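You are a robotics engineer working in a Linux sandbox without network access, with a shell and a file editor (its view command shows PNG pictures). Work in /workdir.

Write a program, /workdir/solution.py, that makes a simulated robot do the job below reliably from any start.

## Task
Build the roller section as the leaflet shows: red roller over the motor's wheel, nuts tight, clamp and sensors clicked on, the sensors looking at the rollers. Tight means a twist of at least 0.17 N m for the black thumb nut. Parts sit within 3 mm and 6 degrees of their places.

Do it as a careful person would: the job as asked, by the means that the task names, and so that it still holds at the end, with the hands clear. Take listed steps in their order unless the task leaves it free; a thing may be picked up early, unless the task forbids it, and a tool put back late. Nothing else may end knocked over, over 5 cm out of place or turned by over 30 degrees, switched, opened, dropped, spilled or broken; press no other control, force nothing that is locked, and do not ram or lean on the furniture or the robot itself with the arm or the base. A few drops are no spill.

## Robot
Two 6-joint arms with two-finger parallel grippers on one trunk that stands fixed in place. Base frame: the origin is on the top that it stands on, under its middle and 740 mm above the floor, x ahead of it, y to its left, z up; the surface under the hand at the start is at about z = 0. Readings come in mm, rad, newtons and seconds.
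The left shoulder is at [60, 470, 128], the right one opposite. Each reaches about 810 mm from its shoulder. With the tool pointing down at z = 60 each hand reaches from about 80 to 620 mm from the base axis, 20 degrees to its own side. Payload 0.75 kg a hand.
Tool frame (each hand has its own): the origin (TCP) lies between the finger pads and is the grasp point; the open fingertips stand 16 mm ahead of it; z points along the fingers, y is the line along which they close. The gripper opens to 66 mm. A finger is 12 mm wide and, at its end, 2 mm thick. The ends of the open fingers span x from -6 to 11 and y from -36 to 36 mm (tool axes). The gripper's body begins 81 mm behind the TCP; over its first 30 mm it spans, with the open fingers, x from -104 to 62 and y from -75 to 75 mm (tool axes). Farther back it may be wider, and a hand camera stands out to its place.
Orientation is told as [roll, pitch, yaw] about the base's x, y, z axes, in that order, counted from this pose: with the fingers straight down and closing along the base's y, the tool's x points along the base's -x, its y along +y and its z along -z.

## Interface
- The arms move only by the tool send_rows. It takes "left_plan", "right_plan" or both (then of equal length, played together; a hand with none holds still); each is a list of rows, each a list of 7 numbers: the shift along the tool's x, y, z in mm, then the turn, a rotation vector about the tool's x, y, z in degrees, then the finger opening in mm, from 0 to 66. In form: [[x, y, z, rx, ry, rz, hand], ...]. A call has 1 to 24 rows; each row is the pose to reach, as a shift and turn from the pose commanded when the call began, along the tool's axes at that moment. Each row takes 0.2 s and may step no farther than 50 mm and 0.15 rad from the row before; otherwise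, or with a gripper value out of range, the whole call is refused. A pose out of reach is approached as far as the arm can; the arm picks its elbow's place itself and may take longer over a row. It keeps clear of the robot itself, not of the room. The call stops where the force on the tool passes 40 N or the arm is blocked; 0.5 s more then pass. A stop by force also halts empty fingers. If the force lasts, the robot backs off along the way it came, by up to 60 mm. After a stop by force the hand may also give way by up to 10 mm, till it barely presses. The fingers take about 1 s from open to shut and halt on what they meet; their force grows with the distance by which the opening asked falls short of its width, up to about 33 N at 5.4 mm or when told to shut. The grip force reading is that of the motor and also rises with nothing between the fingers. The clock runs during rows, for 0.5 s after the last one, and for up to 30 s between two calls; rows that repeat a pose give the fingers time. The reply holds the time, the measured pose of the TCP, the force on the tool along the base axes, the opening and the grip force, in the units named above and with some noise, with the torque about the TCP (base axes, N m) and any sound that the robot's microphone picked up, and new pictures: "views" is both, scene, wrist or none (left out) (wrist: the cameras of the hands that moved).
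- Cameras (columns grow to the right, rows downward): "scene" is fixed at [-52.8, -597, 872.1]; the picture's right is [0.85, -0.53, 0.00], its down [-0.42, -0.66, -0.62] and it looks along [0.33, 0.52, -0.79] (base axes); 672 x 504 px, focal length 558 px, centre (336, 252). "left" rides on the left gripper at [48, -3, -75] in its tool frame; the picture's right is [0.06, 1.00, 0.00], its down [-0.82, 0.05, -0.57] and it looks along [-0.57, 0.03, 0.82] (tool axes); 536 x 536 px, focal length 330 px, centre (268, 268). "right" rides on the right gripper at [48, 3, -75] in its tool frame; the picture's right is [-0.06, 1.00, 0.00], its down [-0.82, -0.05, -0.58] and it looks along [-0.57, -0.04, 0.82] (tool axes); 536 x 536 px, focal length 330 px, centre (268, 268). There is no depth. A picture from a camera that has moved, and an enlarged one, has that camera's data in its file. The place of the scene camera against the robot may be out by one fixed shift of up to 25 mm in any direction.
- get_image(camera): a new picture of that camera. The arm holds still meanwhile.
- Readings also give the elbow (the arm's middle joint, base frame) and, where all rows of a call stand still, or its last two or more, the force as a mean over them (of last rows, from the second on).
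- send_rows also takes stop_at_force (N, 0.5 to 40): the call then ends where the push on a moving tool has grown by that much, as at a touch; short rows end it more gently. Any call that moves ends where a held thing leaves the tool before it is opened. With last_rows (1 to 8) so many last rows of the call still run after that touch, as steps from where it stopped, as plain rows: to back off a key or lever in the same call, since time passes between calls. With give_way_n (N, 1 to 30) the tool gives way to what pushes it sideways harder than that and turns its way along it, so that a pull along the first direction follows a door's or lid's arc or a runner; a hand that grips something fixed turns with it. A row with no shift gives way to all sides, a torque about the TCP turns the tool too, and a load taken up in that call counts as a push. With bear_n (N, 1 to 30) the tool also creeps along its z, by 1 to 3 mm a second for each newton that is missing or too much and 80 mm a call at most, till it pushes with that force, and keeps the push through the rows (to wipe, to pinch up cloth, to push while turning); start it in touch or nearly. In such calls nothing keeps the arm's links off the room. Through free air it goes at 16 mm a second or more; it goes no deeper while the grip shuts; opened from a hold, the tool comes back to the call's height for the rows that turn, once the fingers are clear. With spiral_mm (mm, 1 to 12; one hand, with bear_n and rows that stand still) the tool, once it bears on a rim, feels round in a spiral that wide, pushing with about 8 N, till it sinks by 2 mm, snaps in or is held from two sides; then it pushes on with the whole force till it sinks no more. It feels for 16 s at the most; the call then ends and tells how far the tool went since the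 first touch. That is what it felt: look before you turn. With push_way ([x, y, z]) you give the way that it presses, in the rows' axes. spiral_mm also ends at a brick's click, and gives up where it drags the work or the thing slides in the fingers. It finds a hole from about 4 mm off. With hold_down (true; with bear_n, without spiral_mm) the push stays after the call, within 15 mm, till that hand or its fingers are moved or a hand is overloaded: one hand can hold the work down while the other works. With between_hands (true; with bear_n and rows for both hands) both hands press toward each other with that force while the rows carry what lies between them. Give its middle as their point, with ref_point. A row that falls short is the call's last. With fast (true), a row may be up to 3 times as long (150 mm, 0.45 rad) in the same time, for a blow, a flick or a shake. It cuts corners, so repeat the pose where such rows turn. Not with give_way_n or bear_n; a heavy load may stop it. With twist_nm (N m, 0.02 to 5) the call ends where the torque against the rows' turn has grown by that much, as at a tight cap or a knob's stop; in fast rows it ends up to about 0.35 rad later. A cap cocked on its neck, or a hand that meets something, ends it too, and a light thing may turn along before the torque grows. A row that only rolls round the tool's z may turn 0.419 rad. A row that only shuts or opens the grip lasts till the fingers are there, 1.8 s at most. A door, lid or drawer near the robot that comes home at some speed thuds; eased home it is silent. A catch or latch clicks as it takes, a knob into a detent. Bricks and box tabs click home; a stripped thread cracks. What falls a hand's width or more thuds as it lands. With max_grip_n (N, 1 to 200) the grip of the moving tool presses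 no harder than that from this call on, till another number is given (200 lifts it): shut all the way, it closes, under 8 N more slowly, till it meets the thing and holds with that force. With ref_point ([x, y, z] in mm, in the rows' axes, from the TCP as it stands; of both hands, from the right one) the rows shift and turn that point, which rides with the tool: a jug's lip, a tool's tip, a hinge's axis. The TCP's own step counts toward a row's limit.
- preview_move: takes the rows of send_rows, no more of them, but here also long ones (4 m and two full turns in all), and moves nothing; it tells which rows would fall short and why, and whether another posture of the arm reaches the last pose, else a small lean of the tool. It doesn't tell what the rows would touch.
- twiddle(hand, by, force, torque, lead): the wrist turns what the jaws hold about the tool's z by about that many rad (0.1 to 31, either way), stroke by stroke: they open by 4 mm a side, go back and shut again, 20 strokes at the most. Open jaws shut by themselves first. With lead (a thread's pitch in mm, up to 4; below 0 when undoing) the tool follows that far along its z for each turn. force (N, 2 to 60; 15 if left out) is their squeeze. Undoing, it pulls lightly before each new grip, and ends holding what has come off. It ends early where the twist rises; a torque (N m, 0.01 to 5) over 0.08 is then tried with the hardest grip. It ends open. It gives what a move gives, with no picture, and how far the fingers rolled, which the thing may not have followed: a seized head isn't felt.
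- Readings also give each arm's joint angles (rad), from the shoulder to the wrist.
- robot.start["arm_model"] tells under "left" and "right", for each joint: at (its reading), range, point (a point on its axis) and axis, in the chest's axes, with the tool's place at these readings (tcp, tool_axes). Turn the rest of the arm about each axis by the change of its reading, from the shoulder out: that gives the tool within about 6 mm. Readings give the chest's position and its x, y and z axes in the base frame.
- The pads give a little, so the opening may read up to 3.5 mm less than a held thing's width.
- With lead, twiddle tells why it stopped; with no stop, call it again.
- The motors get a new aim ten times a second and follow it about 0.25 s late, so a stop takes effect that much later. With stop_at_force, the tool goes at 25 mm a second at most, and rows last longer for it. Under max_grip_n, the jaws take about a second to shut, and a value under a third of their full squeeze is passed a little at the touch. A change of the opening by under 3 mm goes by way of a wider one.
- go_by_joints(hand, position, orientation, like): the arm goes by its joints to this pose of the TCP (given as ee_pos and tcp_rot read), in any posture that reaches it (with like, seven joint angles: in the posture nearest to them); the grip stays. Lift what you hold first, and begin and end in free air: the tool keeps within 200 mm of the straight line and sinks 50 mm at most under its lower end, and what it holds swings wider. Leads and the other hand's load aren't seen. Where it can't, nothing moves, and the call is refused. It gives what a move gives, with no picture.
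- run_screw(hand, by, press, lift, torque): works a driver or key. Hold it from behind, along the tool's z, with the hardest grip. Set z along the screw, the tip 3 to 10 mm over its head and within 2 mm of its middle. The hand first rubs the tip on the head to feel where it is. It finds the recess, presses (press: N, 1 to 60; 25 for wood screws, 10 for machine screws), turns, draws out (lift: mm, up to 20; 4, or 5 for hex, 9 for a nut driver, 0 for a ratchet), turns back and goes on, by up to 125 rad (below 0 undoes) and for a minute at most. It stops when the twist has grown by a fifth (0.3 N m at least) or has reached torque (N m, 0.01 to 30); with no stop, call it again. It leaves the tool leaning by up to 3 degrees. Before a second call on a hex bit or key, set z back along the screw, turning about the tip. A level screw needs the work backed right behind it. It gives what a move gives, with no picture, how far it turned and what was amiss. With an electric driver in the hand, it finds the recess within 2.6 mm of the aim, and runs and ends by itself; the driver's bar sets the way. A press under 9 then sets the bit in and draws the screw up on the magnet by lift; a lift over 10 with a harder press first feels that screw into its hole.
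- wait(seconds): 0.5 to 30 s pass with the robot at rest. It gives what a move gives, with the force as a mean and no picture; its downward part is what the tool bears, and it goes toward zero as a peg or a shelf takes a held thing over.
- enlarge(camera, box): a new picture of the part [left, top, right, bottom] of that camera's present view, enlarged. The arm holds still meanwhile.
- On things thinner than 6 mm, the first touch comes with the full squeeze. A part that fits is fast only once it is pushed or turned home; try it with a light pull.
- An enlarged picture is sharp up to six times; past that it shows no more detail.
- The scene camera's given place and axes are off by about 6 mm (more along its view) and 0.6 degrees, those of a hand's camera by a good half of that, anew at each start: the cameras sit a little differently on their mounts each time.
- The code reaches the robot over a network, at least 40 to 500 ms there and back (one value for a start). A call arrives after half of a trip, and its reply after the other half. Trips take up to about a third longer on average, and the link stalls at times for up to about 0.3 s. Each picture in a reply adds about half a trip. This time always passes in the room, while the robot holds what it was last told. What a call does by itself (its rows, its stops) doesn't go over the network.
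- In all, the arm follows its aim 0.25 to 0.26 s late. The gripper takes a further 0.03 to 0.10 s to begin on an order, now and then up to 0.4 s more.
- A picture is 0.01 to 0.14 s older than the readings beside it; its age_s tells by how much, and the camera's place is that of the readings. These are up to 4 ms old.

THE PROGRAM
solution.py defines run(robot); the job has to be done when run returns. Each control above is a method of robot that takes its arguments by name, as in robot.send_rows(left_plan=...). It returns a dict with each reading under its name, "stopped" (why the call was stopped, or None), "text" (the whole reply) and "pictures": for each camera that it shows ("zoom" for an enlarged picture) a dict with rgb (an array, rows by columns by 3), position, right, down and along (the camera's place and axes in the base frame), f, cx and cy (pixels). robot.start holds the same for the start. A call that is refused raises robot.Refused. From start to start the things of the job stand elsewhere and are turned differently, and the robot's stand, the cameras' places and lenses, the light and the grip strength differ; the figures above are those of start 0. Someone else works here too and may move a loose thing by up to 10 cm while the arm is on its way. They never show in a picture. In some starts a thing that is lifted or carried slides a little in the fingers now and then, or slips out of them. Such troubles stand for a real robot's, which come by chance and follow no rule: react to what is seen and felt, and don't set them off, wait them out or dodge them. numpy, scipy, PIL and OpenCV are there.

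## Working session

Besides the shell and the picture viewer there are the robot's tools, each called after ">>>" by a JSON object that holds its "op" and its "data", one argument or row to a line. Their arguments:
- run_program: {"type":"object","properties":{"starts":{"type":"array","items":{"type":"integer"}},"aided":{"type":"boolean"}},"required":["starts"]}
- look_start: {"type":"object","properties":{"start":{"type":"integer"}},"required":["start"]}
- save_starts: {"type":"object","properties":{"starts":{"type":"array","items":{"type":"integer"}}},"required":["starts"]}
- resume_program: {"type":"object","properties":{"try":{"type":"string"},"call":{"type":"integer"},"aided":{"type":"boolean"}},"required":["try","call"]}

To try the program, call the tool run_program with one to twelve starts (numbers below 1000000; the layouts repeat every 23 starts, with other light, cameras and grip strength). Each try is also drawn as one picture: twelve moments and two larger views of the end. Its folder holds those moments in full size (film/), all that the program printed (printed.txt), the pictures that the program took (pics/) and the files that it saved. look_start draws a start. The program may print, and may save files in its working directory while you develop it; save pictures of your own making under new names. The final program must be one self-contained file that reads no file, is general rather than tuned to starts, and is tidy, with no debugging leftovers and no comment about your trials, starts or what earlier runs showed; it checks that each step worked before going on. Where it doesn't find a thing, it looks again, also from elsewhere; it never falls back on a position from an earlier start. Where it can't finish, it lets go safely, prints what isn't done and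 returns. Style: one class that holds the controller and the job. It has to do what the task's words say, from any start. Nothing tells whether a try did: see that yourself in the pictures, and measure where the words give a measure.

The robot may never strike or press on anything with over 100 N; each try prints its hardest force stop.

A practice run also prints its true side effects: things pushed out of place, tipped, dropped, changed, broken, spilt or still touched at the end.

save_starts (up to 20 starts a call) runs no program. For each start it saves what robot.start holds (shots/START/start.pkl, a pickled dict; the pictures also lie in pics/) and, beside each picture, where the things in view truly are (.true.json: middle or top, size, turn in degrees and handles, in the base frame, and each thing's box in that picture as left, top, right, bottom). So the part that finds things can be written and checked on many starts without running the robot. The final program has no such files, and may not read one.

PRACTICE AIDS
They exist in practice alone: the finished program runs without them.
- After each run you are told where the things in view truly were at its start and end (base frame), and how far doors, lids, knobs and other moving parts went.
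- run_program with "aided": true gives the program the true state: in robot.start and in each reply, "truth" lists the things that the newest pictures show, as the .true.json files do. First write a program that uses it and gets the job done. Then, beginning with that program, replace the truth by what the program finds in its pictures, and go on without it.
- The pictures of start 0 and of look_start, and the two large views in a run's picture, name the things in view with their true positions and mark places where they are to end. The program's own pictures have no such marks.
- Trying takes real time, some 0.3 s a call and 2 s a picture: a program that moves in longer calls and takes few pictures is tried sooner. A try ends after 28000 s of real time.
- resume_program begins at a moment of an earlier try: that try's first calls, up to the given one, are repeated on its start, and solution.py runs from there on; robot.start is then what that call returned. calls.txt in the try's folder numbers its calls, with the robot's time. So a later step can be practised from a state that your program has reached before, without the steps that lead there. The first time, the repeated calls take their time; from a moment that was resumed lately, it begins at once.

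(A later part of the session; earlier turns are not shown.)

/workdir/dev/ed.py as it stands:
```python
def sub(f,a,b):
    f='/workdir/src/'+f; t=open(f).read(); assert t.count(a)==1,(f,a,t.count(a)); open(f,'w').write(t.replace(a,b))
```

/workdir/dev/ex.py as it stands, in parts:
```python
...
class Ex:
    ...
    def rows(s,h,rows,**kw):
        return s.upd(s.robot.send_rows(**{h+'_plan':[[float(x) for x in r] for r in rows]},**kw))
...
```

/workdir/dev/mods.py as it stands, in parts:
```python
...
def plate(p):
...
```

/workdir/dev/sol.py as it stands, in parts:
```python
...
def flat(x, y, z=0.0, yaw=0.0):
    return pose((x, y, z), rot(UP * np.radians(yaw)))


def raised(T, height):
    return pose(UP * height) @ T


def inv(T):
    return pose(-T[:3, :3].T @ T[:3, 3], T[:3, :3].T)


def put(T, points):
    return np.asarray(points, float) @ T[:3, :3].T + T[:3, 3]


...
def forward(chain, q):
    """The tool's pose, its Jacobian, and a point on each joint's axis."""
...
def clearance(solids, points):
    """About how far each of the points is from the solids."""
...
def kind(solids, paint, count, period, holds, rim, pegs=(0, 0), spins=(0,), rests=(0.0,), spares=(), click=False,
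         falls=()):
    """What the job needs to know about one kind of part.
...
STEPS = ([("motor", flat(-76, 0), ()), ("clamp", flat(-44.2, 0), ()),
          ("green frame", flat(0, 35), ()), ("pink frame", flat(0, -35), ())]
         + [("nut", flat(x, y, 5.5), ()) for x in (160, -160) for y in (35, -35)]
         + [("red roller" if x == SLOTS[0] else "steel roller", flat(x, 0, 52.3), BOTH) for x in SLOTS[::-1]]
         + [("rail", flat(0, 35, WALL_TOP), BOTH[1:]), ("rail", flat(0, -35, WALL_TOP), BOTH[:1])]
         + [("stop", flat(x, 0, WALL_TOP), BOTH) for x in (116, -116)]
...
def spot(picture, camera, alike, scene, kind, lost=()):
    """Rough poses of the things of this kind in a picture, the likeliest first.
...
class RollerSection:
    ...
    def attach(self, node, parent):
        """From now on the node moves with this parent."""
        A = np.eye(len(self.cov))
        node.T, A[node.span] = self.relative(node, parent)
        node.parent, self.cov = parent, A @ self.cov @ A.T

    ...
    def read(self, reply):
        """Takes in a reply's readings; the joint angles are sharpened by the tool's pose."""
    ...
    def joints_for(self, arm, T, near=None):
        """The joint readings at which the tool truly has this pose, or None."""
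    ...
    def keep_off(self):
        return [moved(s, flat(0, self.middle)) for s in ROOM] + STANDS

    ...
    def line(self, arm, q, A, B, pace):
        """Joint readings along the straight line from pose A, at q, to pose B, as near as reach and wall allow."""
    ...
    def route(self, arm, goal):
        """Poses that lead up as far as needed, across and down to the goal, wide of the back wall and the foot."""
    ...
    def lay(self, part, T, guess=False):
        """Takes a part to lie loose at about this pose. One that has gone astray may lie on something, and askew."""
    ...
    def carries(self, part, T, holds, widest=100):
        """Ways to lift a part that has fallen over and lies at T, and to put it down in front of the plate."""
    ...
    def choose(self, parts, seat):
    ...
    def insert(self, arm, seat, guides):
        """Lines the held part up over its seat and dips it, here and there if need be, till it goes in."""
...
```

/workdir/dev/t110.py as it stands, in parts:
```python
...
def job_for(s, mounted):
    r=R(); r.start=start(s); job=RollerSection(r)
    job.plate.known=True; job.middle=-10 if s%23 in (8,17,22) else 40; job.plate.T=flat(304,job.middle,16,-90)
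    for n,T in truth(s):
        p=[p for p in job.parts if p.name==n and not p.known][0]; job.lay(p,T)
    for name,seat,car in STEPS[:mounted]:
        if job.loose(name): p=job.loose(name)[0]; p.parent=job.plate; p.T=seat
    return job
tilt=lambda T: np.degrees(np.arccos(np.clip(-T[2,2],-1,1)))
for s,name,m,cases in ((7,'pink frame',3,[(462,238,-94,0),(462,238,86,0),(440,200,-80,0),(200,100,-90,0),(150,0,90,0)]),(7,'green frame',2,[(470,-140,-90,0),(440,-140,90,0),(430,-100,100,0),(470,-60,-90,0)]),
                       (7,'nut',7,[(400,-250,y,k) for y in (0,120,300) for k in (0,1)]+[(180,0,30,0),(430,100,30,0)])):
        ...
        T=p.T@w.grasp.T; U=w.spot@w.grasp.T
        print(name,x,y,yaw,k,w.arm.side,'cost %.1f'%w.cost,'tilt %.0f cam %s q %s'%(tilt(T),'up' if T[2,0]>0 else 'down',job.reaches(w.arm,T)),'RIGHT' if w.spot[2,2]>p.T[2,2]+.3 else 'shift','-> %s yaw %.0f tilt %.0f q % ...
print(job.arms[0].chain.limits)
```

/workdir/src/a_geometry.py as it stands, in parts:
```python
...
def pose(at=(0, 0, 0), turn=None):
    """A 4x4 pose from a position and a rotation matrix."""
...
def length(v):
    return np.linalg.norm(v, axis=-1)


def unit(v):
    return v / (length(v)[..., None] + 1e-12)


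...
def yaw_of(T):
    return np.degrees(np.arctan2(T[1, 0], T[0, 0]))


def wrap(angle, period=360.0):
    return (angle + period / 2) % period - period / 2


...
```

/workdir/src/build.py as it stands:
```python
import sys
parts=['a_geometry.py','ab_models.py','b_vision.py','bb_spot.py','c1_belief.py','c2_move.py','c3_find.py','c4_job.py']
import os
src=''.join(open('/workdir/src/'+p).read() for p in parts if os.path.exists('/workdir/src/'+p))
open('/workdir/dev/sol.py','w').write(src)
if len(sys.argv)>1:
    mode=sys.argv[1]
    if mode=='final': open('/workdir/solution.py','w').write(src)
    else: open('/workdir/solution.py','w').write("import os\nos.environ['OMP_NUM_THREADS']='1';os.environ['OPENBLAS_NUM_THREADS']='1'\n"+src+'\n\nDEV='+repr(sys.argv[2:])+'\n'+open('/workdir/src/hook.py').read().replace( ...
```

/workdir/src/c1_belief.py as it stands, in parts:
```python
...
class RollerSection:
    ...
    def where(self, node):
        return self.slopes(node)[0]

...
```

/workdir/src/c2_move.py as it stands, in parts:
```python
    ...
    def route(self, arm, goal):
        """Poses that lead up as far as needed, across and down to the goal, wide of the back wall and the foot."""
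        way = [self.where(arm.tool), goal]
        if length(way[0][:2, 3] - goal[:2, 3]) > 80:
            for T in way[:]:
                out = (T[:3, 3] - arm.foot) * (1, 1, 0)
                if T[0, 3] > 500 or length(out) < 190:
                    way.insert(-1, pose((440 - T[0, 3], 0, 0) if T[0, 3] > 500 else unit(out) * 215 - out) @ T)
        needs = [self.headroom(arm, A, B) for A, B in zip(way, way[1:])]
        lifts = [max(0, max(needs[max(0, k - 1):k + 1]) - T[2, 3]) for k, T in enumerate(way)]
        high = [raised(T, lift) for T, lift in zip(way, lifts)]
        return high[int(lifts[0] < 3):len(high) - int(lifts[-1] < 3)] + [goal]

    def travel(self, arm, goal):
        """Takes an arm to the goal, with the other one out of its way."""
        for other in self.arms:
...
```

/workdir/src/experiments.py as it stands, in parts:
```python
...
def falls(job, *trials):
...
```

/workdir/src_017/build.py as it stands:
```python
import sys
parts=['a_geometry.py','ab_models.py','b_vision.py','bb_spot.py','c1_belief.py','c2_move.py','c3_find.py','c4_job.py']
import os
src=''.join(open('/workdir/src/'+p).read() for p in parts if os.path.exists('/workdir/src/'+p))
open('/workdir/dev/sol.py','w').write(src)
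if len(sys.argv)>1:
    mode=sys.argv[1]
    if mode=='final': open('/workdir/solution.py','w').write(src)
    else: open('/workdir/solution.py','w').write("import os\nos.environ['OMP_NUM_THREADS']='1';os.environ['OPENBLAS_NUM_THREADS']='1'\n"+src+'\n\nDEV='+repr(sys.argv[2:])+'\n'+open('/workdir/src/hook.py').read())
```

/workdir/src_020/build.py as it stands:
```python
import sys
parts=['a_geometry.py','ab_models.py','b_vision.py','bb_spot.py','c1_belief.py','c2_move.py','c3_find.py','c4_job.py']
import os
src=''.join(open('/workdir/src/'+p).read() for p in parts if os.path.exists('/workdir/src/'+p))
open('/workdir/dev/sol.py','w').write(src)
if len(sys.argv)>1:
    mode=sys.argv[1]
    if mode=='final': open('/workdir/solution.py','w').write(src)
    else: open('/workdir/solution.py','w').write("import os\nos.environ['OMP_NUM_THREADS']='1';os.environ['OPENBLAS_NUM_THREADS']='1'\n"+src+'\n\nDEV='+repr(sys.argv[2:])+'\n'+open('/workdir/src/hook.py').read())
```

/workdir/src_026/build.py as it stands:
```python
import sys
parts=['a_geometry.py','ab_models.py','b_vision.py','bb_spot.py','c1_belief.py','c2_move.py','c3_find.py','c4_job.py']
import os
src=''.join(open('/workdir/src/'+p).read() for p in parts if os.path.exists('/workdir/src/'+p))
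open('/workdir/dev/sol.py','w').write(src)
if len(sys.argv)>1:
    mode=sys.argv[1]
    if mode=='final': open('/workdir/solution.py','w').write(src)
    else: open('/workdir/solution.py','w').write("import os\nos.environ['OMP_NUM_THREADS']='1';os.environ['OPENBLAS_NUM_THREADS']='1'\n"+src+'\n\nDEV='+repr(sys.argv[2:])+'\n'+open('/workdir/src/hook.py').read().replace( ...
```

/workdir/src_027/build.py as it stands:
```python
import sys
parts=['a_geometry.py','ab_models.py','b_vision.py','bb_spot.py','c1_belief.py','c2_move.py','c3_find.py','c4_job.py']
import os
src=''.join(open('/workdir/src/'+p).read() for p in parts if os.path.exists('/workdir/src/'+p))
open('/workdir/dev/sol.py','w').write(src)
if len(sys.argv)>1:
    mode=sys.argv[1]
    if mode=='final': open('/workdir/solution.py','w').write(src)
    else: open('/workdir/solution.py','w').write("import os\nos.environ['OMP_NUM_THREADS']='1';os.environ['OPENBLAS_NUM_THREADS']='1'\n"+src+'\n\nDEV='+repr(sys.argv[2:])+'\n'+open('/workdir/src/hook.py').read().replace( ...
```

>>> {"op": "run_program", "data": {
  "starts": [0,1,2,3,4,5,6,7]
}}

```text
start 0: the program ran to its end; ended at 479 s after 231 calls; force stops 0; side effects: none; picture: runs/033_start0/film.png
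truly, at the start (base frame, mm): gear motor middle [176.0, -264.0, 20.0], turned -73.0 degrees; pink side frame middle [488.0, 209.0, 35.0], turned -88.0 degrees; green side frame middle [471.0, -161.0, 35.0], turned -92.0 degrees; red drive roller middle [329.0, 386.0, 15.0], turned -105.0 degrees; steel roller middle [246.0, 461.0, 15.0], turned -105.0 degrees; steel roller middle [233.0, 413.0, 15.0], turned -105.0 degrees; steel roller middle [219.0, 365.0, 15.0], turned -105.0 degrees; steel roller middle [342.0, 434.0, 15.0], turned -105.0 degrees; steel roller middle [316.0, 338.0, 15.0], turned -105.0 degrees; guide rail middle [276.0, 269.0, 6.0], turned -8.0 degrees; end stop middle [497.0, 509.0, 9.0], turned -93.0 degrees; guide rail middle [320.0, -181.0, 6.0], turned -7.0 degrees; end stop middle [503.0, -376.0, 9.0], turned -95.0 degrees; motor clamp middle [208.0, -378.0, 18.0], turned -110.0 degrees; black thumb nut middle [417.0, -237.0, 8.0], turned 81.0 degrees; black thumb nut middle [401.0, -285.0, 8.0], turned 60.0 degrees
truly, at the end (base frame, mm): gear motor middle [176.0, -264.0, 20.0], turned -73.0 degrees; pink side frame middle [488.0, 209.0, 35.0], turned -88.0 degrees; green side frame middle [339.0, 41.0, 51.0], turned -90.0 degrees; red drive roller middle [329.0, 386.0, 15.0], turned -105.0 degrees; steel roller middle [246.0, 461.0, 15.0], turned -105.0 degrees; steel roller middle [233.0, 413.0, 15.0], turned -105.0 degrees; steel roller middle [219.0, 365.0, 15.0], turned -105.0 degrees; steel roller middle [342.0, 434.0, 15.0], turned -105.0 degrees; steel roller middle [316.0, 338.0, 15.0], turned -105.0 degrees; guide rail middle [276.0, 269.0, 6.0], turned -8.0 degrees; end stop middle [497.0, 509.0, 9.0], turned -93.0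 degrees; guide rail middle [320.0, -181.0, 6.0], turned -7.0 degrees; end stop middle [503.0, -376.0, 9.0], turned -95.0 degrees; motor clamp middle [208.0, -378.0, 18.0], turned -110.0 degrees; black thumb nut middle [417.0, -237.0, 8.0], turned 81.0 degrees; black thumb nut middle [401.0, -285.0, 8.0], turned 60.0 degrees
green_frame:52:front ok;

start 1: the program ran to its end; ended at 377 s after 139 calls; force stops 0; side effects: none; picture: runs/033_start1/film.png
truly, at the start (base frame, mm): gear motor middle [148.0, -254.0, 20.0], turned -118.0 degrees; pink side frame middle [476.0, 222.0, 35.0], turned -91.0 degrees; green side frame middle [470.0, -182.0, 35.0], turned -89.0 degrees; red drive roller middle [325.0, 456.0, 15.0], turned -76.0 degrees; steel roller middle [216.0, 481.0, 15.0], turned -76.0 degrees; steel roller middle [228.0, 432.0, 15.0], turned -76.0 degrees; steel roller middle [240.0, 384.0, 15.0], turned -76.0 degrees; steel roller middle [314.0, 504.0, 15.0], turned -76.0 degrees; steel roller middle [337.0, 407.0, 15.0], turned -76.0 degrees; guide rail middle [247.0, 266.0, 6.0], turned -9.0 degrees; end stop middle [616.0, 410.0, 9.0], turned -98.0 degrees; guide rail middle [334.0, -221.0, 6.0], turned 4.0 degrees; end stop middle [614.0, -299.0, 9.0], turned -81.0 degrees; motor clamp middle [331.0, -437.0, 18.0], turned -124.0 degrees; black thumb nut middle [408.0, -278.0, 8.0], turned 118.0 degrees; black thumb nut middle [343.0, -372.0, 8.0], turned 67.0 degrees
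truly, at the end (base frame, mm): gear motor middle [148.0, -254.0, 20.0], turned -118.0 degrees; pink side frame middle [427.0, 220.0, 8.0], turned -91.0 degrees; green side frame middle [339.0, 39.0, 51.0], turned -90.0 degrees; red drive roller middle [325.0, 456.0, 15.0], turned -76.0 degrees; steel roller middle [216.0, 481.0, 15.0], turned -76.0 degrees; steel roller middle [228.0, 432.0, 15.0], turned -76.0 degrees; steel roller middle [240.0, 384.0, 15.0], turned -76.0 degrees; steel roller middle [314.0, 504.0, 15.0], turned -76.0 degrees; steel roller middle [337.0, 407.0, 15.0], turned -76.0 degrees; guide rail middle [247.0, 266.0, 6.0], turned -9.0 degrees; end stop middle [616.0, 410.0, 9.0], turned -98.0 degrees; guide rail middle [334.0, -221.0, 6.0], turned 4.0 degrees; end stop middle [614.0, -299.0, 9.0], turned -81.0 degrees; motor clamp middle [331.0, -437.0, 18.0], turned -124.0 degrees; black thumb nut middle [408.0, -278.0, 8.0], turned 118.0 degrees; black thumb nut middle [343.0, -372.0, 8.0], turned 67.0 degrees
[3 the pink frame is out of rea]
Trying again, as the pink frame is out of reach.
[3 the pink frame is out of rea]
Trying again, as the pink frame is out of reach.
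[3 the pink frame is out of rea]
pink_frame:-52 FAILED the pink frame is out of reach;

start 2: the program ran to its end; ended at 357 s after 136 calls; force stops 0; side effects: none; picture: runs/033_start2/film.png
truly, at the start (base frame, mm): gear motor middle [128.0, -186.0, 20.0], turned -103.0 degrees; pink side frame middle [489.0, 214.0, 35.0], turned -91.0 degrees; green side frame middle [481.0, -171.0, 35.0], turned -94.0 degrees; red drive roller middle [350.0, 447.0, 15.0], turned -77.0 degrees; steel roller middle [242.0, 473.0, 15.0], turned -77.0 degrees; steel roller middle [253.0, 424.0, 15.0], turned -77.0 degrees; steel roller middle [264.0, 375.0, 15.0], turned -77.0 degrees; steel roller middle [339.0, 496.0, 15.0], turned -77.0 degrees; steel roller middle [362.0, 398.0, 15.0], turned -77.0 degrees; guide rail middle [298.0, 267.0, 6.0], turned -2.0 degrees; guide rail middle [309.0, -184.0, 6.0], turned 0.0 degrees; end stop middle [420.0, -426.0, 9.0], turned -88.0 degrees; black thumb nut middle [424.0, -223.0, 8.0], turned 67.0 degrees; black thumb nut middle [315.0, -338.0, 8.0], turned 68.0 degrees; black thumb nut middle [216.0, -267.0, 8.0], turned 113.0 degrees; end sensor middle [265.0, -246.0, 14.0], turned -93.0 degrees
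truly, at the end (base frame, mm): gear motor middle [128.0, -186.0, 20.0], turned -103.0 degrees; pink side frame middle [489.0, 214.0, 35.0], turned -91.0 degrees; green side frame middle [441.0, -164.0, 19.0], turned -93.0 degrees; red drive roller middle [350.0, 447.0, 15.0], turned -77.0 degrees; steel roller middle [242.0, 473.0, 15.0], turned -77.0 degrees; steel roller middle [253.0, 424.0, 15.0], turned -77.0 degrees; steel roller middle [264.0, 375.0, 15.0], turned -77.0 degrees; steel roller middle [339.0, 496.0, 15.0], turned -77.0 degrees; steel roller middle [362.0, 398.0, 15.0], turned -77.0 degrees; guide rail middle [298.0, 267.0, 6.0], turned -2.0 degrees; end stop middle [512.0, 433.0, 9.0], turned -69.0 degrees; guide rail middle [309.0, -184.0, 6.0], turned 0.0 degrees; end stop middle [420.0, -426.0, 9.0], turned -88.0 degrees; motor clamp middle [308.0, -410.0, 18.0], turned -106.0 degrees; black thumb nut middle [424.0, -223.0, 8.0], turned 67.0 degrees; black thumb nut middle [427.0, -277.0, 9.0], turned 66.0 degrees
[2 the green frame is out of re]
Trying again, as the green frame is out of reach.
[2 the green frame is out of re]
Trying again, as the green frame is out of reach.
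[2 the green frame is out of re]
green_frame:-52 FAILED the green frame is out of reach;

start 3: the program ran to its end; ended at 588 s after 257 calls; force stops 0; side effects: rs pink is still touched; picture: runs/033_start3/film.png
truly, at the start (base frame, mm): gear motor middle [153.0, -186.0, 20.0], turned -72.0 degrees; pink side frame middle [472.0, 263.0, 35.0], turned -92.0 degrees; green side frame middle [474.0, -126.0, 35.0], turned -93.0 degrees; red drive roller middle [355.0, 437.0, 15.0], turned -62.0 degrees; steel roller middle [243.0, 435.0, 15.0], turned -62.0 degrees; steel roller middle [266.0, 391.0, 15.0], turned -62.0 degrees; steel roller middle [290.0, 346.0, 15.0], turned -62.0 degrees; steel roller middle [332.0, 481.0, 15.0], turned -62.0 degrees; steel roller middle [378.0, 393.0, 15.0], turned -62.0 degrees; guide rail middle [302.0, 283.0, 6.0], turned -1.0 degrees; end stop middle [589.0, 463.0, 9.0], turned -74.0 degrees; guide rail middle [321.0, -194.0, 6.0], turned -1.0 degrees; end stop middle [521.0, -343.0, 9.0], turned -118.0 degrees; black thumb nut middle [392.0, -243.0, 8.0], turned 106.0 degrees; black thumb nut middle [445.0, -342.0, 8.0], turned 80.0 degrees; black thumb nut middle [423.0, -421.0, 8.0], turned 110.0 degrees
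truly, at the end (base frame, mm): gear motor middle [153.0, -186.0, 20.0], turned -72.0 degrees; pink side frame middle [173.0, 46.0, 38.0], turned -142.0 degrees; green side frame middle [340.0, 39.0, 51.0], turned -90.0 degrees; red drive roller middle [355.0, 437.0, 15.0], turned -62.0 degrees; steel roller middle [243.0, 435.0, 15.0], turned -62.0 degrees; steel roller middle [266.0, 391.0, 15.0], turned -62.0 degrees; steel roller middle [290.0, 346.0, 15.0], turned -62.0 degrees; steel roller middle [332.0, 481.0, 15.0], turned -62.0 degrees; steel roller middle [378.0, 393.0, 15.0], turned -62.0 degrees; guide rail middle [302.0, 283.0, 6.0], turned -1.0 degrees; end stop middle [589.0, 463.0, 9.0], turned -74.0 degrees; guide rail middle [321.0, -194.0, 6.0], turned -1.0 degrees; end stop middle [521.0, -343.0, 9.0], turned -118.0 degrees; motor clamp middle [230.0, -403.0, 18.0], turned -121.0 degrees; black thumb nut middle [392.0, -243.0, 8.0], turned 106.0 degrees; black thumb nut middle [445.0, -342.0, 8.0], turned 80.0 degrees
[3 the left arm didn't get ther]
Trying again, as the left arm didn't get there: stopped in row 6 (left hand): the arm was blocked; the commanded pose is now the measured one.
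Trying again, as the left arm didn't get there: stopped in row 5 (left hand): the held thing left the tool; the commanded pose is now the measured one.
[3 no pink frame is found]
pink_frame:52:front FAILED no pink frame is found;

start 4: the program ran to its end; ended at 533 s after 239 calls; force stops 0; side effects: none; picture: runs/033_start4/film.png
truly, at the start (base frame, mm): gear motor middle [152.0, -233.0, 20.0], turned -73.0 degrees; pink side frame middle [484.0, 265.0, 35.0], turned -93.0 degrees; green side frame middle [483.0, -147.0, 35.0], turned -93.0 degrees; red drive roller middle [348.0, 426.0, 15.0], turned -84.0 degrees; steel roller middle [243.0, 465.0, 15.0], turned -84.0 degrees; steel roller middle [248.0, 415.0, 15.0], turned -84.0 degrees; steel roller middle [254.0, 366.0, 15.0], turned -84.0 degrees; steel roller middle [342.0, 476.0, 15.0], turned -84.0 degrees; steel roller middle [353.0, 377.0, 15.0], turned -84.0 degrees; guide rail middle [301.0, 267.0, 6.0], turned 8.0 degrees; end stop middle [480.0, 520.0, 9.0], turned -70.0 degrees; guide rail middle [304.0, -226.0, 6.0], turned -3.0 degrees; end stop middle [593.0, -294.0, 9.0], turned -100.0 degrees; motor clamp middle [301.0, -420.0, 18.0], turned -62.0 degrees; black thumb nut middle [345.0, -175.0, 8.0], turned 92.0 degrees; black thumb nut middle [301.0, -354.0, 8.0], turned 86.0 degrees
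truly, at the end (base frame, mm): gear motor middle [152.0, -233.0, 20.0], turned -73.0 degrees; pink side frame middle [269.0, 41.0, 51.0], turned -90.0 degrees; green side frame middle [339.0, 39.0, 51.0], turned -90.0 degrees; red drive roller middle [348.0, 426.0, 15.0], turned -84.0 degrees; steel roller middle [243.0, 465.0, 15.0], turned -84.0 degrees; steel roller middle [248.0, 415.0, 15.0], turned -84.0 degrees; steel roller middle [254.0, 366.0, 15.0], turned -84.0 degrees; steel roller middle [342.0, 476.0, 15.0], turned -84.0 degrees; steel roller middle [353.0, 377.0, 15.0], turned -84.0 degrees; guide rail middle [301.0, 266.0, 6.0], turned 8.0 degrees; guide rail middle [304.0, -226.0, 6.0], turned -3.0 degrees; end stop middle [593.0, -294.0, 9.0], turned -100.0 degrees; motor clamp middle [301.0, -420.0, 18.0], turned -62.0 degrees; black thumb nut middle [345.0, -175.0, 8.0], turned 92.0 degrees; black thumb nut middle [301.0, -354.0, 8.0], turned 86.0 degrees; black thumb nut middle [392.0, -375.0, 8.0], turned 63.0 degrees
pink_frame:-52 ok;

start 5: the program ran to its end; ended at 626 s after 301 calls; force stops 0; side effects: none; picture: runs/033_start5/film.png
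truly, at the start (base frame, mm): gear motor middle [137.0, -203.0, 20.0], turned -86.0 degrees; pink side frame middle [473.0, 214.0, 35.0], turned -87.0 degrees; green side frame middle [476.0, -171.0, 35.0], turned -92.0 degrees; red drive roller middle [337.0, 407.0, 15.0], turned -78.0 degrees; steel roller middle [229.0, 435.0, 15.0], turned -78.0 degrees; steel roller middle [240.0, 386.0, 15.0], turned -78.0 degrees; steel roller middle [250.0, 337.0, 15.0], turned -78.0 degrees; steel roller middle [327.0, 456.0, 15.0], turned -78.0 degrees; steel roller middle [348.0, 358.0, 15.0], turned -78.0 degrees; guide rail middle [330.0, 266.0, 6.0], turned 4.0 degrees; end stop middle [505.0, 490.0, 9.0], turned -56.0 degrees; guide rail middle [303.0, -205.0, 6.0], turned -12.0 degrees; end stop middle [466.0, -407.0, 9.0], turned -93.0 degrees; black thumb nut middle [328.0, -312.0, 8.0], turned 77.0 degrees; black thumb nut middle [389.0, -282.0, 8.0], turned 81.0 degrees; black thumb nut middle [389.0, -333.0, 8.0], turned 103.0 degrees
truly, at the end (base frame, mm): gear motor middle [143.0, -207.0, 17.0], turned -73.0 degrees; pink side frame middle [473.0, 214.0, 35.0], turned -87.0 degrees; green side frame middle [339.0, 41.0, 51.0], turned -90.0 degrees; red drive roller middle [337.0, 407.0, 15.0], turned -78.0 degrees; steel roller middle [229.0, 435.0, 15.0], turned -78.0 degrees; steel roller middle [240.0, 386.0, 15.0], turned -78.0 degrees; steel roller middle [250.0, 337.0, 15.0], turned -78.0 degrees; steel roller middle [327.0, 456.0, 15.0], turned -78.0 degrees; steel roller middle [348.0, 358.0, 15.0], turned -78.0 degrees; guide rail middle [330.0, 266.0, 6.0], turned 4.0 degrees; end stop middle [505.0, 490.0, 9.0], turned -56.0 degrees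; guide rail middle [303.0, -205.0, 6.0], turned -12.0 degrees; end stop middle [466.0, -407.0, 9.0], turned -93.0 degrees; motor clamp middle [280.0, -412.0, 18.0], turned -119.0 degrees; black thumb nut middle [328.0, -312.0, 8.0], turned 77.0 degrees; black thumb nut middle [389.0, -282.0, 8.0], turned 81.0 degrees
green_frame:52:front ok;

start 6: the program ran to its end; ended at 418 s after 189 calls; force stops 0; side effects: none; picture: runs/033_start6/film.png
truly, at the start (base frame, mm): gear motor middle [175.0, -300.0, 20.0], turned -103.0 degrees; pink side frame middle [474.0, 238.0, 35.0], turned -91.0 degrees; green side frame middle [467.0, -139.0, 35.0], turned -90.0 degrees; red drive roller middle [337.0, 399.0, 15.0], turned -114.0 degrees; steel roller middle [266.0, 485.0, 15.0], turned -114.0 degrees; steel roller middle [246.0, 440.0, 15.0], turned -114.0 degrees; steel roller middle [225.0, 394.0, 15.0], turned -114.0 degrees; steel roller middle [357.0, 445.0, 15.0], turned -114.0 degrees; steel roller middle [317.0, 353.0, 15.0], turned -114.0 degrees; guide rail middle [302.0, 263.0, 6.0], turned 1.0 degrees; end stop middle [577.0, 377.0, 9.0], turned -54.0 degrees; guide rail middle [308.0, -220.0, 6.0], turned 5.0 degrees; end stop middle [613.0, -352.0, 9.0], turned -124.0 degrees; motor clamp middle [267.0, -412.0, 18.0], turned -94.0 degrees; black thumb nut middle [422.0, -285.0, 8.0], turned 90.0 degrees; black thumb nut middle [522.0, -263.0, 8.0], turned 83.0 degrees
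truly, at the end (base frame, mm): gear motor middle [175.0, -300.0, 20.0], turned -103.0 degrees; pink side frame middle [474.0, 238.0, 35.0], turned -91.0 degrees; green side frame middle [339.0, 40.0, 51.0], turned -90.0 degrees; red drive roller middle [337.0, 399.0, 15.0], turned -114.0 degrees; steel roller middle [266.0, 485.0, 15.0], turned -114.0 degrees; steel roller middle [246.0, 440.0, 15.0], turned -114.0 degrees; steel roller middle [225.0, 394.0, 15.0], turned -114.0 degrees; steel roller middle [357.0, 445.0, 15.0], turned -114.0 degrees; steel roller middle [317.0, 353.0, 15.0], turned -114.0 degrees; guide rail middle [302.0, 263.0, 6.0], turned 1.0 degrees; end stop middle [577.0, 377.0, 9.0], turned -54.0 degrees; guide rail middle [307.0, -220.0, 6.0], turned 5.0 degrees; end stop middle [613.0, -352.0, 9.0], turned -124.0 degrees; motor clamp middle [267.0, -412.0, 18.0], turned -94.0 degrees; black thumb nut middle [422.0, -285.0, 8.0], turned 90.0 degrees; black thumb nut middle [522.0, -263.0, 8.0], turned 83.0 degrees
[2 the right arm didn't get the]
Trying again, as the right arm didn't get there: out of reach.
green_frame:-52 ok;

start 7: the program ran to its end; ended at 966 s after 365 calls; force stops 0; side effects: rs pink is still touched; picture: runs/033_start7/film.png
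truly, at the start (base frame, mm): gear motor middle [210.0, -302.0, 20.0], turned -95.0 degrees; pink side frame middle [473.0, 236.0, 35.0], turned -92.0 degrees; green side frame middle [472.0, -143.0, 35.0], turned -88.0 degrees; red drive roller middle [369.0, 386.0, 15.0], turned -112.0 degrees; steel roller middle [295.0, 470.0, 15.0], turned -112.0 degrees; steel roller middle [276.0, 424.0, 15.0], turned -112.0 degrees; steel roller middle [257.0, 377.0, 15.0], turned -112.0 degrees; steel roller middle [388.0, 432.0, 15.0], turned -112.0 degrees; steel roller middle [350.0, 339.0, 15.0], turned -112.0 degrees; guide rail middle [297.0, 270.0, 6.0], turned -6.0 degrees; end stop middle [530.0, 495.0, 9.0], turned -127.0 degrees; guide rail middle [235.0, -206.0, 6.0], turned -2.0 degrees; end stop middle [460.0, -414.0, 9.0], turned -50.0 degrees; motor clamp middle [261.0, -424.0, 18.0], turned -84.0 degrees; black thumb nut middle [418.0, -246.0, 8.0], turned 103.0 degrees; black thumb nut middle [414.0, -327.0, 8.0], turned 79.0 degrees
truly, at the end (base frame, mm): gear motor middle [210.0, -302.0, 20.0], turned -95.0 degrees; pink side frame middle [176.0, 54.0, 38.0], turned -141.0 degrees; green side frame middle [341.0, 41.0, 51.0], turned -90.0 degrees; red drive roller middle [369.0, 386.0, 15.0], turned -112.0 degrees; steel roller middle [295.0, 470.0, 15.0], turned -112.0 degrees; steel roller middle [276.0, 424.0, 15.0], turned -112.0 degrees; steel roller middle [257.0, 377.0, 15.0], turned -112.0 degrees; steel roller middle [388.0, 432.0, 15.0], turned -112.0 degrees; steel roller middle [350.0, 339.0, 15.0], turned -112.0 degrees; guide rail middle [297.0, 270.0, 6.0], turned -6.0 degrees; end stop middle [530.0, 495.0, 9.0], turned -127.0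 degrees; guide rail middle [235.0, -206.0, 6.0], turned -2.0 degrees; end stop middle [460.0, -414.0, 9.0], turned -50.0 degrees; motor clamp middle [261.0, -424.0, 18.0], turned -84.0 degrees; black thumb nut middle [418.0, -246.0, 8.0], turned 103.0 degrees; black thumb nut middle [414.0, -327.0, 8.0], turned 79.0 degrees
[3 the left arm didn't get ther]
Trying again, as the left arm didn't get there: stopped in row 6 (left hand): the arm was blocked; the commanded pose is now the measured one.
Trying again, as the left arm didn't get there: stopped in row 5 (left hand): the held thing left the tool; the commanded pose is now the measured one.
[3 no pink frame is found]
pink_frame:52:front FAILED no pink frame is found;
```

```bash
cd /workdir; for s in 3 1; do echo "-- $s"; grep -v '^   pic' runs/033_start$s/dev.txt | sed -n '/==== tipped/,$p' | sed -n '/fetch pink/,$p' | cut -c1-230 | head -42; done
```

```text
-- 3
#161 t=326 cpu=19 fetch pink frame 
#161 t=326 cpu=19 search   320
   found pink frame [164.1  29.9  13.2] up [ 0.    0.99 -0.15]
#165 t=337 cpu=20 search   210
#165 t=337 cpu=37 pick left pink frame cost 13.31 [169.89 32.63 32.56 | 6.63 6.32 87.06] w 5.5 at [164.07  29.91  12.67] aside 0 RELAY RIGHTING
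   #174 servo 2 calls from [1.42 -0.54 0.27 | 0.16 -0.02 0.04] to [-0.48 0.23 0.24 | 0.29 0.54 -0.25]
   #175 fingers 0 -> 5.4 25.0
#176 t=373 cpu=38 set_down left 
   #178 send_rows: stopped in row 6 (left hand): the arm was blocked; the commanded pose is now the measured one stopped in row 6 (left hand): the arm was blocked; the commanded pose is now the measured one
  !! set_down: the left arm didn't get there: stopped in row 6 (left hand): the arm was blocked; the commanded pose is now the measured one
  !! fetch: the left arm didn't get there: stopped in row 6 (left hand): the arm was blocked; the commanded pose is now the measured one
  !!! mount RuntimeError the left arm didn't get there: stopped in row 6 (left hand): the arm was blocked; the commanded pose is now the measured one
#178 t=380 cpu=38 recover
#178 t=380 cpu=38 release left
   #179 fingers 15.5 -> 17.0 7.3
   #180 send_rows: stopped in row 5 (left hand): the held thing left the tool; the commanded pose is now the measured one stopped in row 5 (left hand): the held thing left the tool; the commanded pose is now the measured one
  !! release: the left arm didn't get there: stopped in row 5 (left hand): the held thing left the tool; the commanded pose is now the measured one
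  !! recover: the left arm didn't get there: stopped in row 5 (left hand): the held thing left the tool; the commanded pose is now the measured one
#180 t=382 cpu=38 recover
#180 t=382 cpu=38 start_afresh left 25
==== again 3 pink frame call 182
#182 t=385 cpu=38 fetch pink frame 
#182 t=385 cpu=38 search   320
#184 t=388 cpu=40 search   210
#186 t=395 cpu=42 search   320
#189 t=405 cpu=42 search   320
#191 t=410 cpu=43 search   320
   found pink frame [ 594.9 -562.     0.9] up [0.01 0.01 1.  ]
#193 t=414 cpu=44 pick right pink frame cost 3.50 [591.57 -560.32 57.87 | -5.71 -23.54 -26.87] w 8 at [ 594.91 -562.05    0.  ] aside 0  False
#196 t=422 cpu=44 search   320
#198 t=426 cpu=45 search   210
#200 t=432 cpu=45 search   320
#203 t=442 cpu=46 search   320
#205 t=447 cpu=48 search   320
#207 t=452 cpu=49 search   320
#209 t=457 cpu=51 search   320
#211 t=464 cpu=52 search   320
#213 t=470 cpu=53 search   320
#215 t=475 cpu=55 search   320
#217 t=481 cpu=56 search   320
#220 t=489 cpu=57 search   320
#222 t=495 cpu=57 search   320
-- 1
#126 t=280 cpu=16 fetch pink frame 
  !! fetch: the pink frame is out of reach
  !!! mount RuntimeError the pink frame is out of reach
#126 t=280 cpu=37 recover
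#126 t=280 cpu=37 start_afresh right 25
==== again 3 pink frame call 128
#128 t=305 cpu=37 fetch pink frame 
#128 t=305 cpu=37 search   320
   found pink frame [463.4 218.7  15.2] up [ 0.    0.98 -0.19]
#132 t=316 cpu=38 search   210
  !! fetch: the pink frame is out of reach
  !!! mount RuntimeError the pink frame is out of reach
#132 t=316 cpu=61 recover
#132 t=316 cpu=61 start_afresh left 25
==== again 3 pink frame call 134
#134 t=343 cpu=61 fetch pink frame 
#134 t=343 cpu=61 search   320
   found pink frame [464.  218.9  14.9] up [ 0.    0.98 -0.19]
#136 t=346 cpu=62 search   210
  !! fetch: the pink frame is out of reach
  !!! mount RuntimeError the pink frame is out of reach
FAILED pink_frame:-52 the pink frame is out of reach
#136 t=346 cpu=85 recover
#136 t=346 cpu=85 start_afresh left 25
#138 t=372 cpu=85 withdraw
left errors [-0.04  0.31 -0.55 -0.08  0.32  3.61] [ 0.   -0.19  0.17  0.07 -0.13  0.01] [-0.01  0.01 -0.12  0.01] mount [5.28 -2.12 5.09 | -0.53 0.25 -0.11] drag [[0.9, -2.0, 0.2, -0.3, -0.3, 1.1], [0.2, -0.5, -0.0, -0.1, -0.1, 0.
right errors [-0.53  0.07  0.04  1.05  0.3  -1.06] [ 0.04 -0.04 -0.06  0.02  0.04  0.03] [-0.01 -0.01  0.01  0.07] mount [-2.24 3.09 -1.28 | -0.10 -0.09 -0.27] drag [[-1.0, -2.1, -1.1, -0.3, 0.4, -0.7], [-0.2, -0.5, 0.3, -0.1, -0.
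plate [307.78 39.69 16.00 | 0.00 -0.00 -89.94]
pink frame False [463.98 218.86 12.67 | 74.55 -76.56 -66.20] 
green frame True [342.25 39.06 15.47 | 0.10 -0.07 -89.88] mounted [0.66 -0.54 -0.53 | 0.11 0.02 0.06]
rail True [247.64 266.41 -0.00 | 0.00 0.00 170.55] 
rail True [336.03 -218.29 -0.00 | 0.00 0.00 4.04] 
stop True [618.41 410.00 -0.00 | 0.00 0.00 81.92] 
stop True [615.95 -297.02 -0.00 | 0.00 0.00 99.12] 
red roller True [327.57 456.27 15.00 | 0.00 0.00 103.54] 
clamp True [331.55 -436.20 0.00 | 0.00 0.00 56.01] 
sensor True [260.35 -271.18 -0.00 | 0.00 0.00 -74.72] 
sensor True [286.98 -327.52 -0.00 | 0.00 0.00 -82.11] 
motor True [144.70 -251.18 0.00 | -0.00 -0.00 -117.92] 
steel roller True [241.60 383.89 15.00 | 0.00 0.00 103.70] 
steel roller True [229.83 432.46 15.00 | 0.00 0.00 103.70] 
steel roller True [218.32 482.04 15.00 | 0.00 0.00 104.16] 
```

View /workdir/runs/033_start3/film.png

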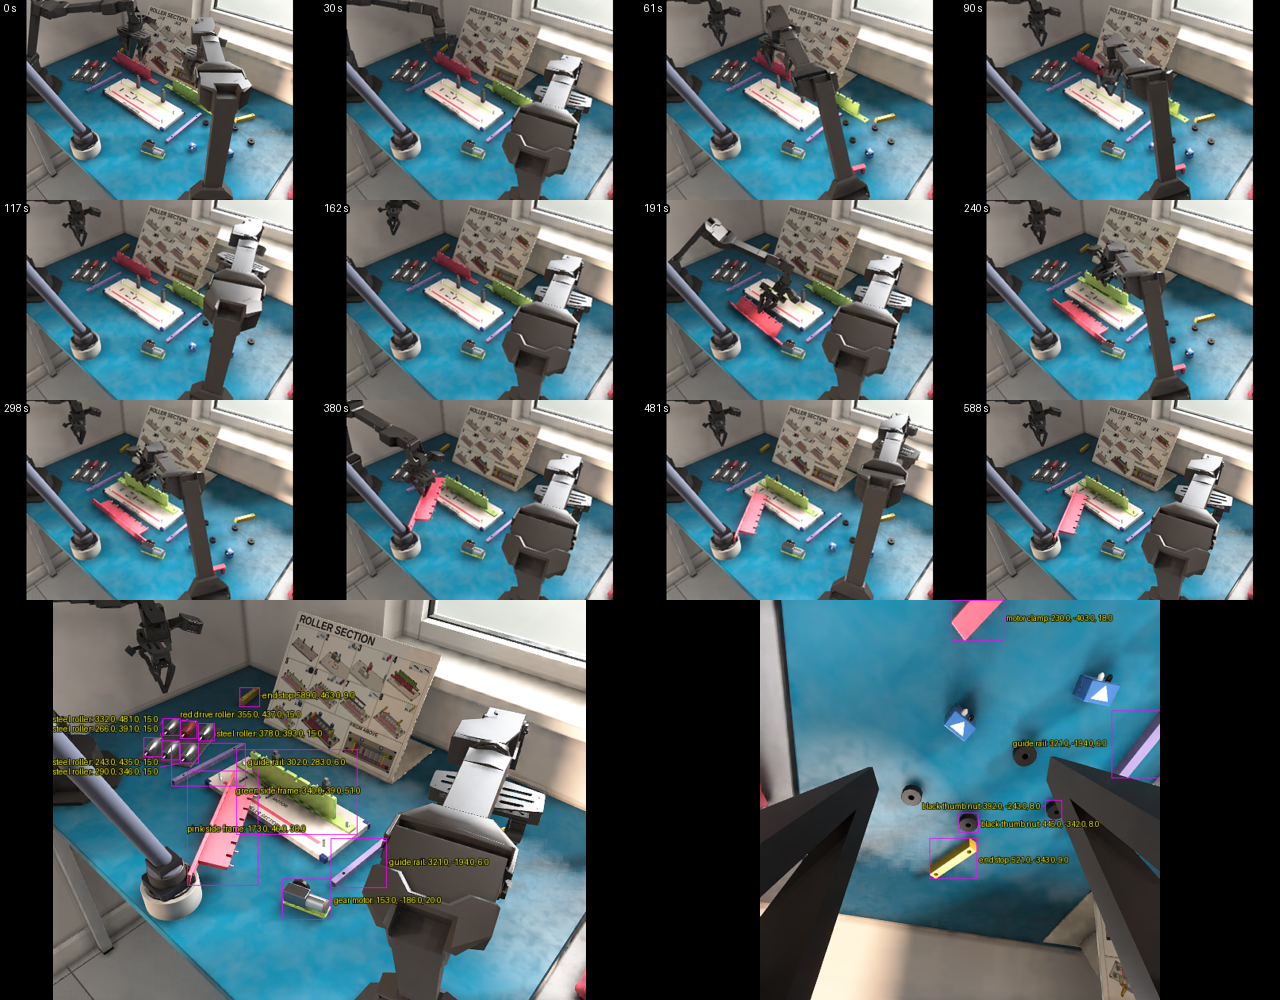

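```bash
cd /workdir/src; grep -n "STANDS\|^ROOM" -A3 ab_models.py | head -30; cat > /tmp/e1.py <<'EOF'
from ed import sub
sub('c2_move.py','''        """Poses that lead up as far as needed, across and down to the goal, wide of the back wall and the foot."""
        way = [self.where(arm.tool), goal]
        if length(way[0][:2, 3] - goal[:2, 3]) > 80:
            for T in way[:]:
                out = (T[:3, 3] - arm.foot) * (1, 1, 0)
                if T[0, 3] > 500 or length(out) < 190:
                    way.insert(-1, pose((440 - T[0, 3], 0, 0) if T[0, 3] > 500 else unit(out) * 215 - out) @ T)
''','''        """Poses that lead up as far as needed, across and down to the goal, wide of the back wall and the foot.

        A frame is long, so it is swung round well away from the trunk.
        """
        way = [self.where(arm.tool), goal]
        far = length(way[0][:2, 3] - goal[:2, 3]) > 80
        swings = arm.held and "frame" in arm.held.name and abs(wrap(np.ptp([yaw_of(T @ arm.held.T) for T in way]))) > 45
        for T in way[:]:
            out = (T[:3, 3] - arm.foot) * (1, 1, 0)
            if far and (T[0, 3] > 500 or length(out) < 190):
                way.insert(-1, pose((440 - T[0, 3], 0, 0) if T[0, 3] > 500 else unit(out) * 215 - out) @ T)
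            elif swings and T[0, 3] < 260:
                way.insert(-1, pose((260 - T[0, 3], 0, 0)) @ T)
''')
EOF
PYTHONPATH=/workdir/dev python /tmp/e1.py; python build.py; grep -n "def wrap" -A3 a_geometry.py; sed -n 1,75p c1_belief.py
```

```text
187:ROOM = [box("mat", 733, 900, -900, 900, 0, 900), box("mat", 673, 900, -900, 160, 135, 900),
188-        box("mat", -200, 900, SIDE_WALL, 900, 0, 900), prism("mat", [(505, 0), (645, 270), (700, 0)], -215, 215, 1)]
189:STANDS = [rod("mat", (0, 0, 0), (0, 0, top), radius) for top, radius in ((45, 48), (900, 30))]
190:STANDS += [rod("mat", (60, y, 0), (60, y, top), radius) for y in (-470, 470) for top, radius in ((50, 105), (150, 65))]
191-# The left foot's zone: its radius at each bearing, and its height.
192-FOOT, FOOT_TOP = {-110: 124, -90: 118, -75: 109, -55: 120, -35: 126, -15: 121, 0: 113, 15: 123, 45: 130}, 91
193-
113:def wrap(angle, period=360.0):
114-    return (angle + period / 2) % period - period / 2
115-
116-
# ------------------------------------------------------------------------------------------ job
STIFFNESS = np.array([43.0, 265.0, 227.0, 10.0, 37.0, 10.4])  # N m/rad of each joint's servo
SAG = np.array([0.0, 2.45, 1.9, 10.0, 3.0, 0.0]) * 1e-3  # rad per N m of weight
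FRICTION = np.array([2.2, 10.0, 6.6, 2.5, 3.0, 2.9]) * 1e-3  # rad that an aim must lead for the joint to move
SCATTER = np.array([1.1, 1.2, 2.2, 1.8, 2.0, 1.8]) * 1e-3  # rad by which a small move misses
DRAG_COV = np.array([np.diag([f / 2, f / 4]) ** 2 for f in FRICTION])  # of the middle and the size of that lead
SLACK = spread(0.6, 0.15)  # what the arm's model leaves unexplained
SLIP = spread((4, 0.7, 4), (2, 10, 2))  # how a part may slide in the fingers
GRIP = spread(0.3, (1.0, 1.0, 0.5))  # how a part may settle in the fingers as it is lifted
WIDE, GAP = 66.0, 3.5  # the widest opening, and the height over a seat's rim from which the last look is taken
LEAN, STEEP = 37, 67  # how far the hand may lean (degrees): as a rule, and to stand a fallen part up
STROKE, TIGHT = np.radians(92), 0.23  # how far a nut is turned at a time, and the twist (N m) that it has to take
NEAR = 230.0  # within this distance a picture tells for sure whether a part is there
TRIES = 7
NUDGES = [(0, 0), (0, 0), (0.7, 0), (-0.7, 0), (0, 0.6), (0, -0.6), (0, 1.2), (0, -1.2), (1.4, 0), (-1.4, 0),
          (0.8, 0.8), (-0.8, -0.8), (0.8, -0.8), (-0.8, 0.8)]  # where to feel for a seat, along the tool's x and y
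PLACES = [(460, 210, 0), (530, 400, 0), (350, 350, 0), (200, 300, 0), (290, 250, 90), (290, 420, 30), (420, 330, 60),
          (600, 330, 0), (170, 200, 60), (170, 40, 0), (450, 60, 0), (420, 500, 0)]  # where to look: x, y and yaw


class RollerSection:
    """The controller and the job. A step that fails raises RuntimeError."""

    def __init__(self, robot):
        self.robot = robot
        self.cov, self.nodes = np.zeros((0, 0)), []
        self.arms = [self.new_arm(side) for side in ("left", "right")]
        self.plate = self.new_node(np.eye(4), SLACK, name="plate", kind=PLATE, known=False, astray=False)
        self.parts = [self.new_node(np.eye(4), SLACK, name=name, kind=kind, known=False, astray=False, seat=None,
                                    homes=[]) for name, kind in KINDS.items() for _ in range(kind.count)]
        self.clicked, self.mishaps, self.done, self.middle = False, [], 0, 0.0
        self.read(robot.start)

    # ------------------------------------------------------------ what is believed
    def new_node(self, T, cov, parent=None, **more):
        """A pose in the filter, told in its parent's axes."""
        node = Bag(T=T, parent=parent, span=slice(len(self.cov), len(self.cov) + len(cov)), **more)
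        self.cov = block_diag(self.cov, cov)
        self.nodes.append(node)
        return node

    def new_arm(self, side):
        start = self.robot.start
        arm = Bag(side=side, sign=1 if side == "left" else -1, chain=read_chain(start, side), q=None, aim=None,
                  opening=WIDE, held=None, grasp=None, parked=False)
        arm.foot, arm.drag, arm.drag_cov = arm.chain.point[0] * (1, 1, 0), np.zeros((6, 2)), DRAG_COV.copy()
        arm.mount = inv(self.tool_reading(start, side)) @ as_picture(start["pictures"][side]).told
        errors = np.r_[np.radians([0.7, 0.7, 0.7, 2, 2, 2.5]), [0.004] * 6, np.radians([0.05, 0.2, 0.5, 0.5])]
        arm.wrist = self.new_node(None, np.diag(errors ** 2), arm=arm, errors=np.zeros(len(errors)))
        arm.tool = self.new_node(np.eye(4), SLACK, arm.wrist)
        arm.camera = self.new_node(arm.mount, spread((2.6, 2.6, 5), 0.22), arm.tool)
        return arm

    def bend(self, arm, q):
        """How the true joint angles depend on the arm's error terms."""
        return np.c_[np.eye(6), np.diag(q - arm.chain.at), np.diag(weight_torques(arm.chain, q))[:, 1:5]]

    def slopes(self, node):
        """A node's pose in the base frame, and its Jacobian by the filter's state."""
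        G = np.zeros((6, len(self.cov)))
        if node is None:
            return np.eye(4), G
        if node.T is None:
            bend = self.bend(node.arm, node.arm.q)
            T, J, _ = forward(node.arm.chain, node.arm.q + bend @ node.errors)
            G[:, node.span] = adjoint(pose(turn=T[:3, :3].T)) @ J @ bend
            return T, G
        T, G = self.slopes(node.parent)
        G = adjoint(inv(node.T)) @ G
        G[:, node.span] += np.eye(6)
        return T @ node.T, G

    def where(self, node):
        return self.slopes(node)[0]
```

```bash
cd /workdir/dev; cat > t112.py <<'EOF'
exec(open('t110.py').read().split("for s,name,m,cases")[0])
for s,x,y,yaw in ((3,164,30,90),(1,463.4,218.7,-91),(3,463,255,-91),(5,463,214,-88),(8,463,170,-90)):
    job=job_for(s,3); p=[p for p in job.parts if p.name=='pink frame'][0]; p.astray=True; job.lay(p,flat(x,y,0,yaw)@p.kind.falls[0].lie); t0=time.time()
    try: w=job.choose([p],job.plate.T@STEPS[3][1])
    except RuntimeError as e: print(s,e, 'shifts',len(job.carries(p,p.T,p.kind.falls[0].shifts,180)), [(q.name,job.where(q)[:2,3].round()) for q in job.parts if q.known and q.parent is None and job.where(q)[0,3]<330 and abs(job.where(q)[1,3])<330]); continue
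    arm=w.arm; T=p.T@w.grasp.T
    print(s,arm.side,'cost %.1f'%w.cost,'->',w.spot[:2,3].round(),round(yaw_of(w.spot)),'%.0fs'%(time.time()-t0))
    arm.q=job.joints_for(arm,T); arm.held=p; arm.grasp=w.grasp; arm.opening=0; arm.width=5; job.attach(p,arm.tool)
    goal=raised(w.spot,25)@inv(p.T); A=job.where(arm.tool); q=arm.q; worst=1e9
    for B in job.route(arm,goal):
        path=job.line(arm,q,A,B,20); q=path[-1]; A=B
        gap=min(clearance(job.keep_off(),put(forward(arm.chain,at)[0]@p.T,p.kind.model.rows[::10,:3])).min() for at in path)
        print('    via',B[:3,3].round(),'gap to keep-off %.0f'%gap)
EOF
timeout 280 python t112.py
```

```text
3 left cost 13.3 -> [140. 120.] -90 49s
    via [170.  33. 132.] gap to keep-off 114
    via [260.  33. 140.] gap to keep-off 124
    via [260. 117. 140.] gap to keep-off 62
    via [134. 117.  82.] gap to keep-off 24
    via [134. 117.  58.] gap to keep-off 24
1 the pink frame is out of reach shifts 43 [('rail', array([247., 266.]))]
3 left cost 9.0 -> [140. 120.] -90 5s
    via [457. 252. 134.] gap to keep-off 40
    via [134. 117. 134.] gap to keep-off 42
    via [134. 117.  58.] gap to keep-off 24
5 left cost 9.0 -> [140. 120.] -90 5s
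    via [457. 211. 134.] gap to keep-off 35
    via [134. 117. 134.] gap to keep-off 42
    via [134. 117.  58.] gap to keep-off 24
8 left cost 9.1 -> [140. 120.] -90 5s
    via [457. 167. 134.] gap to keep-off 40
    via [134. 117. 134.] gap to keep-off 42
    via [134. 117.  58.] gap to keep-off 24
```

```bash
cd /workdir/src; python build.py final; cd ..; awk 'length>120{print FILENAME": "FNR}' solution.py; python -m pyflakes solution.py 2>&1 | head; python -c "import ast;ast.parse(open('solution.py').read())"; grep -n "print(\|open(\|truth\|pickle\|TODO" solution.py; wc -l solution.py; sed -n 1,30p solution.py; rm -rf src_034; cp -r src src_034; cp solution.py dev/solution_034.py; cd dev; timeout 200 python plan_test.py 0 4 8 17 > /tmp/p.txt; wc -l /tmp/p.txt
```

```text
python3.13: No module named pyflakes
1831:                print(f"Trying again, as {trouble}.")
1852:            print("The roller section is built.")
1854:            print(f"Stopped, as {trouble}. Not mounted:", ", ".join(name for name, _, _ in STEPS[self.done:]))
1862 solution.py
"""Builds the roller section with two arms, guided by the hand cameras.

Every part is a small set of convex solids. Parts are found by colour and located by fitting their
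edges. One Kalman filter ties the parts, the plate, the camera mounts and the arms' joint errors
together, and the arms are servoed through their joint friction to the poses that it gives.
Lengths are in mm.
"""
import contextlib
import functools
import itertools
import re
from types import SimpleNamespace as Bag

import cv2
import numpy as np
from scipy.linalg import block_diag
from scipy.spatial import ConvexHull
from scipy.spatial.transform import Rotation

cv2.setNumThreads(1)

UP = np.array([0.0, 0.0, 1.0])
TOOL_DOWN = np.diag([-1.0, 1.0, -1.0])


# ---------------------------------------------------------------------------------------- poses
def pose(at=(0, 0, 0), turn=None):
    """A 4x4 pose from a position and a rotation matrix."""
    T = np.eye(4)
    T[:3, 3] = at
80 /tmp/p.txt
```

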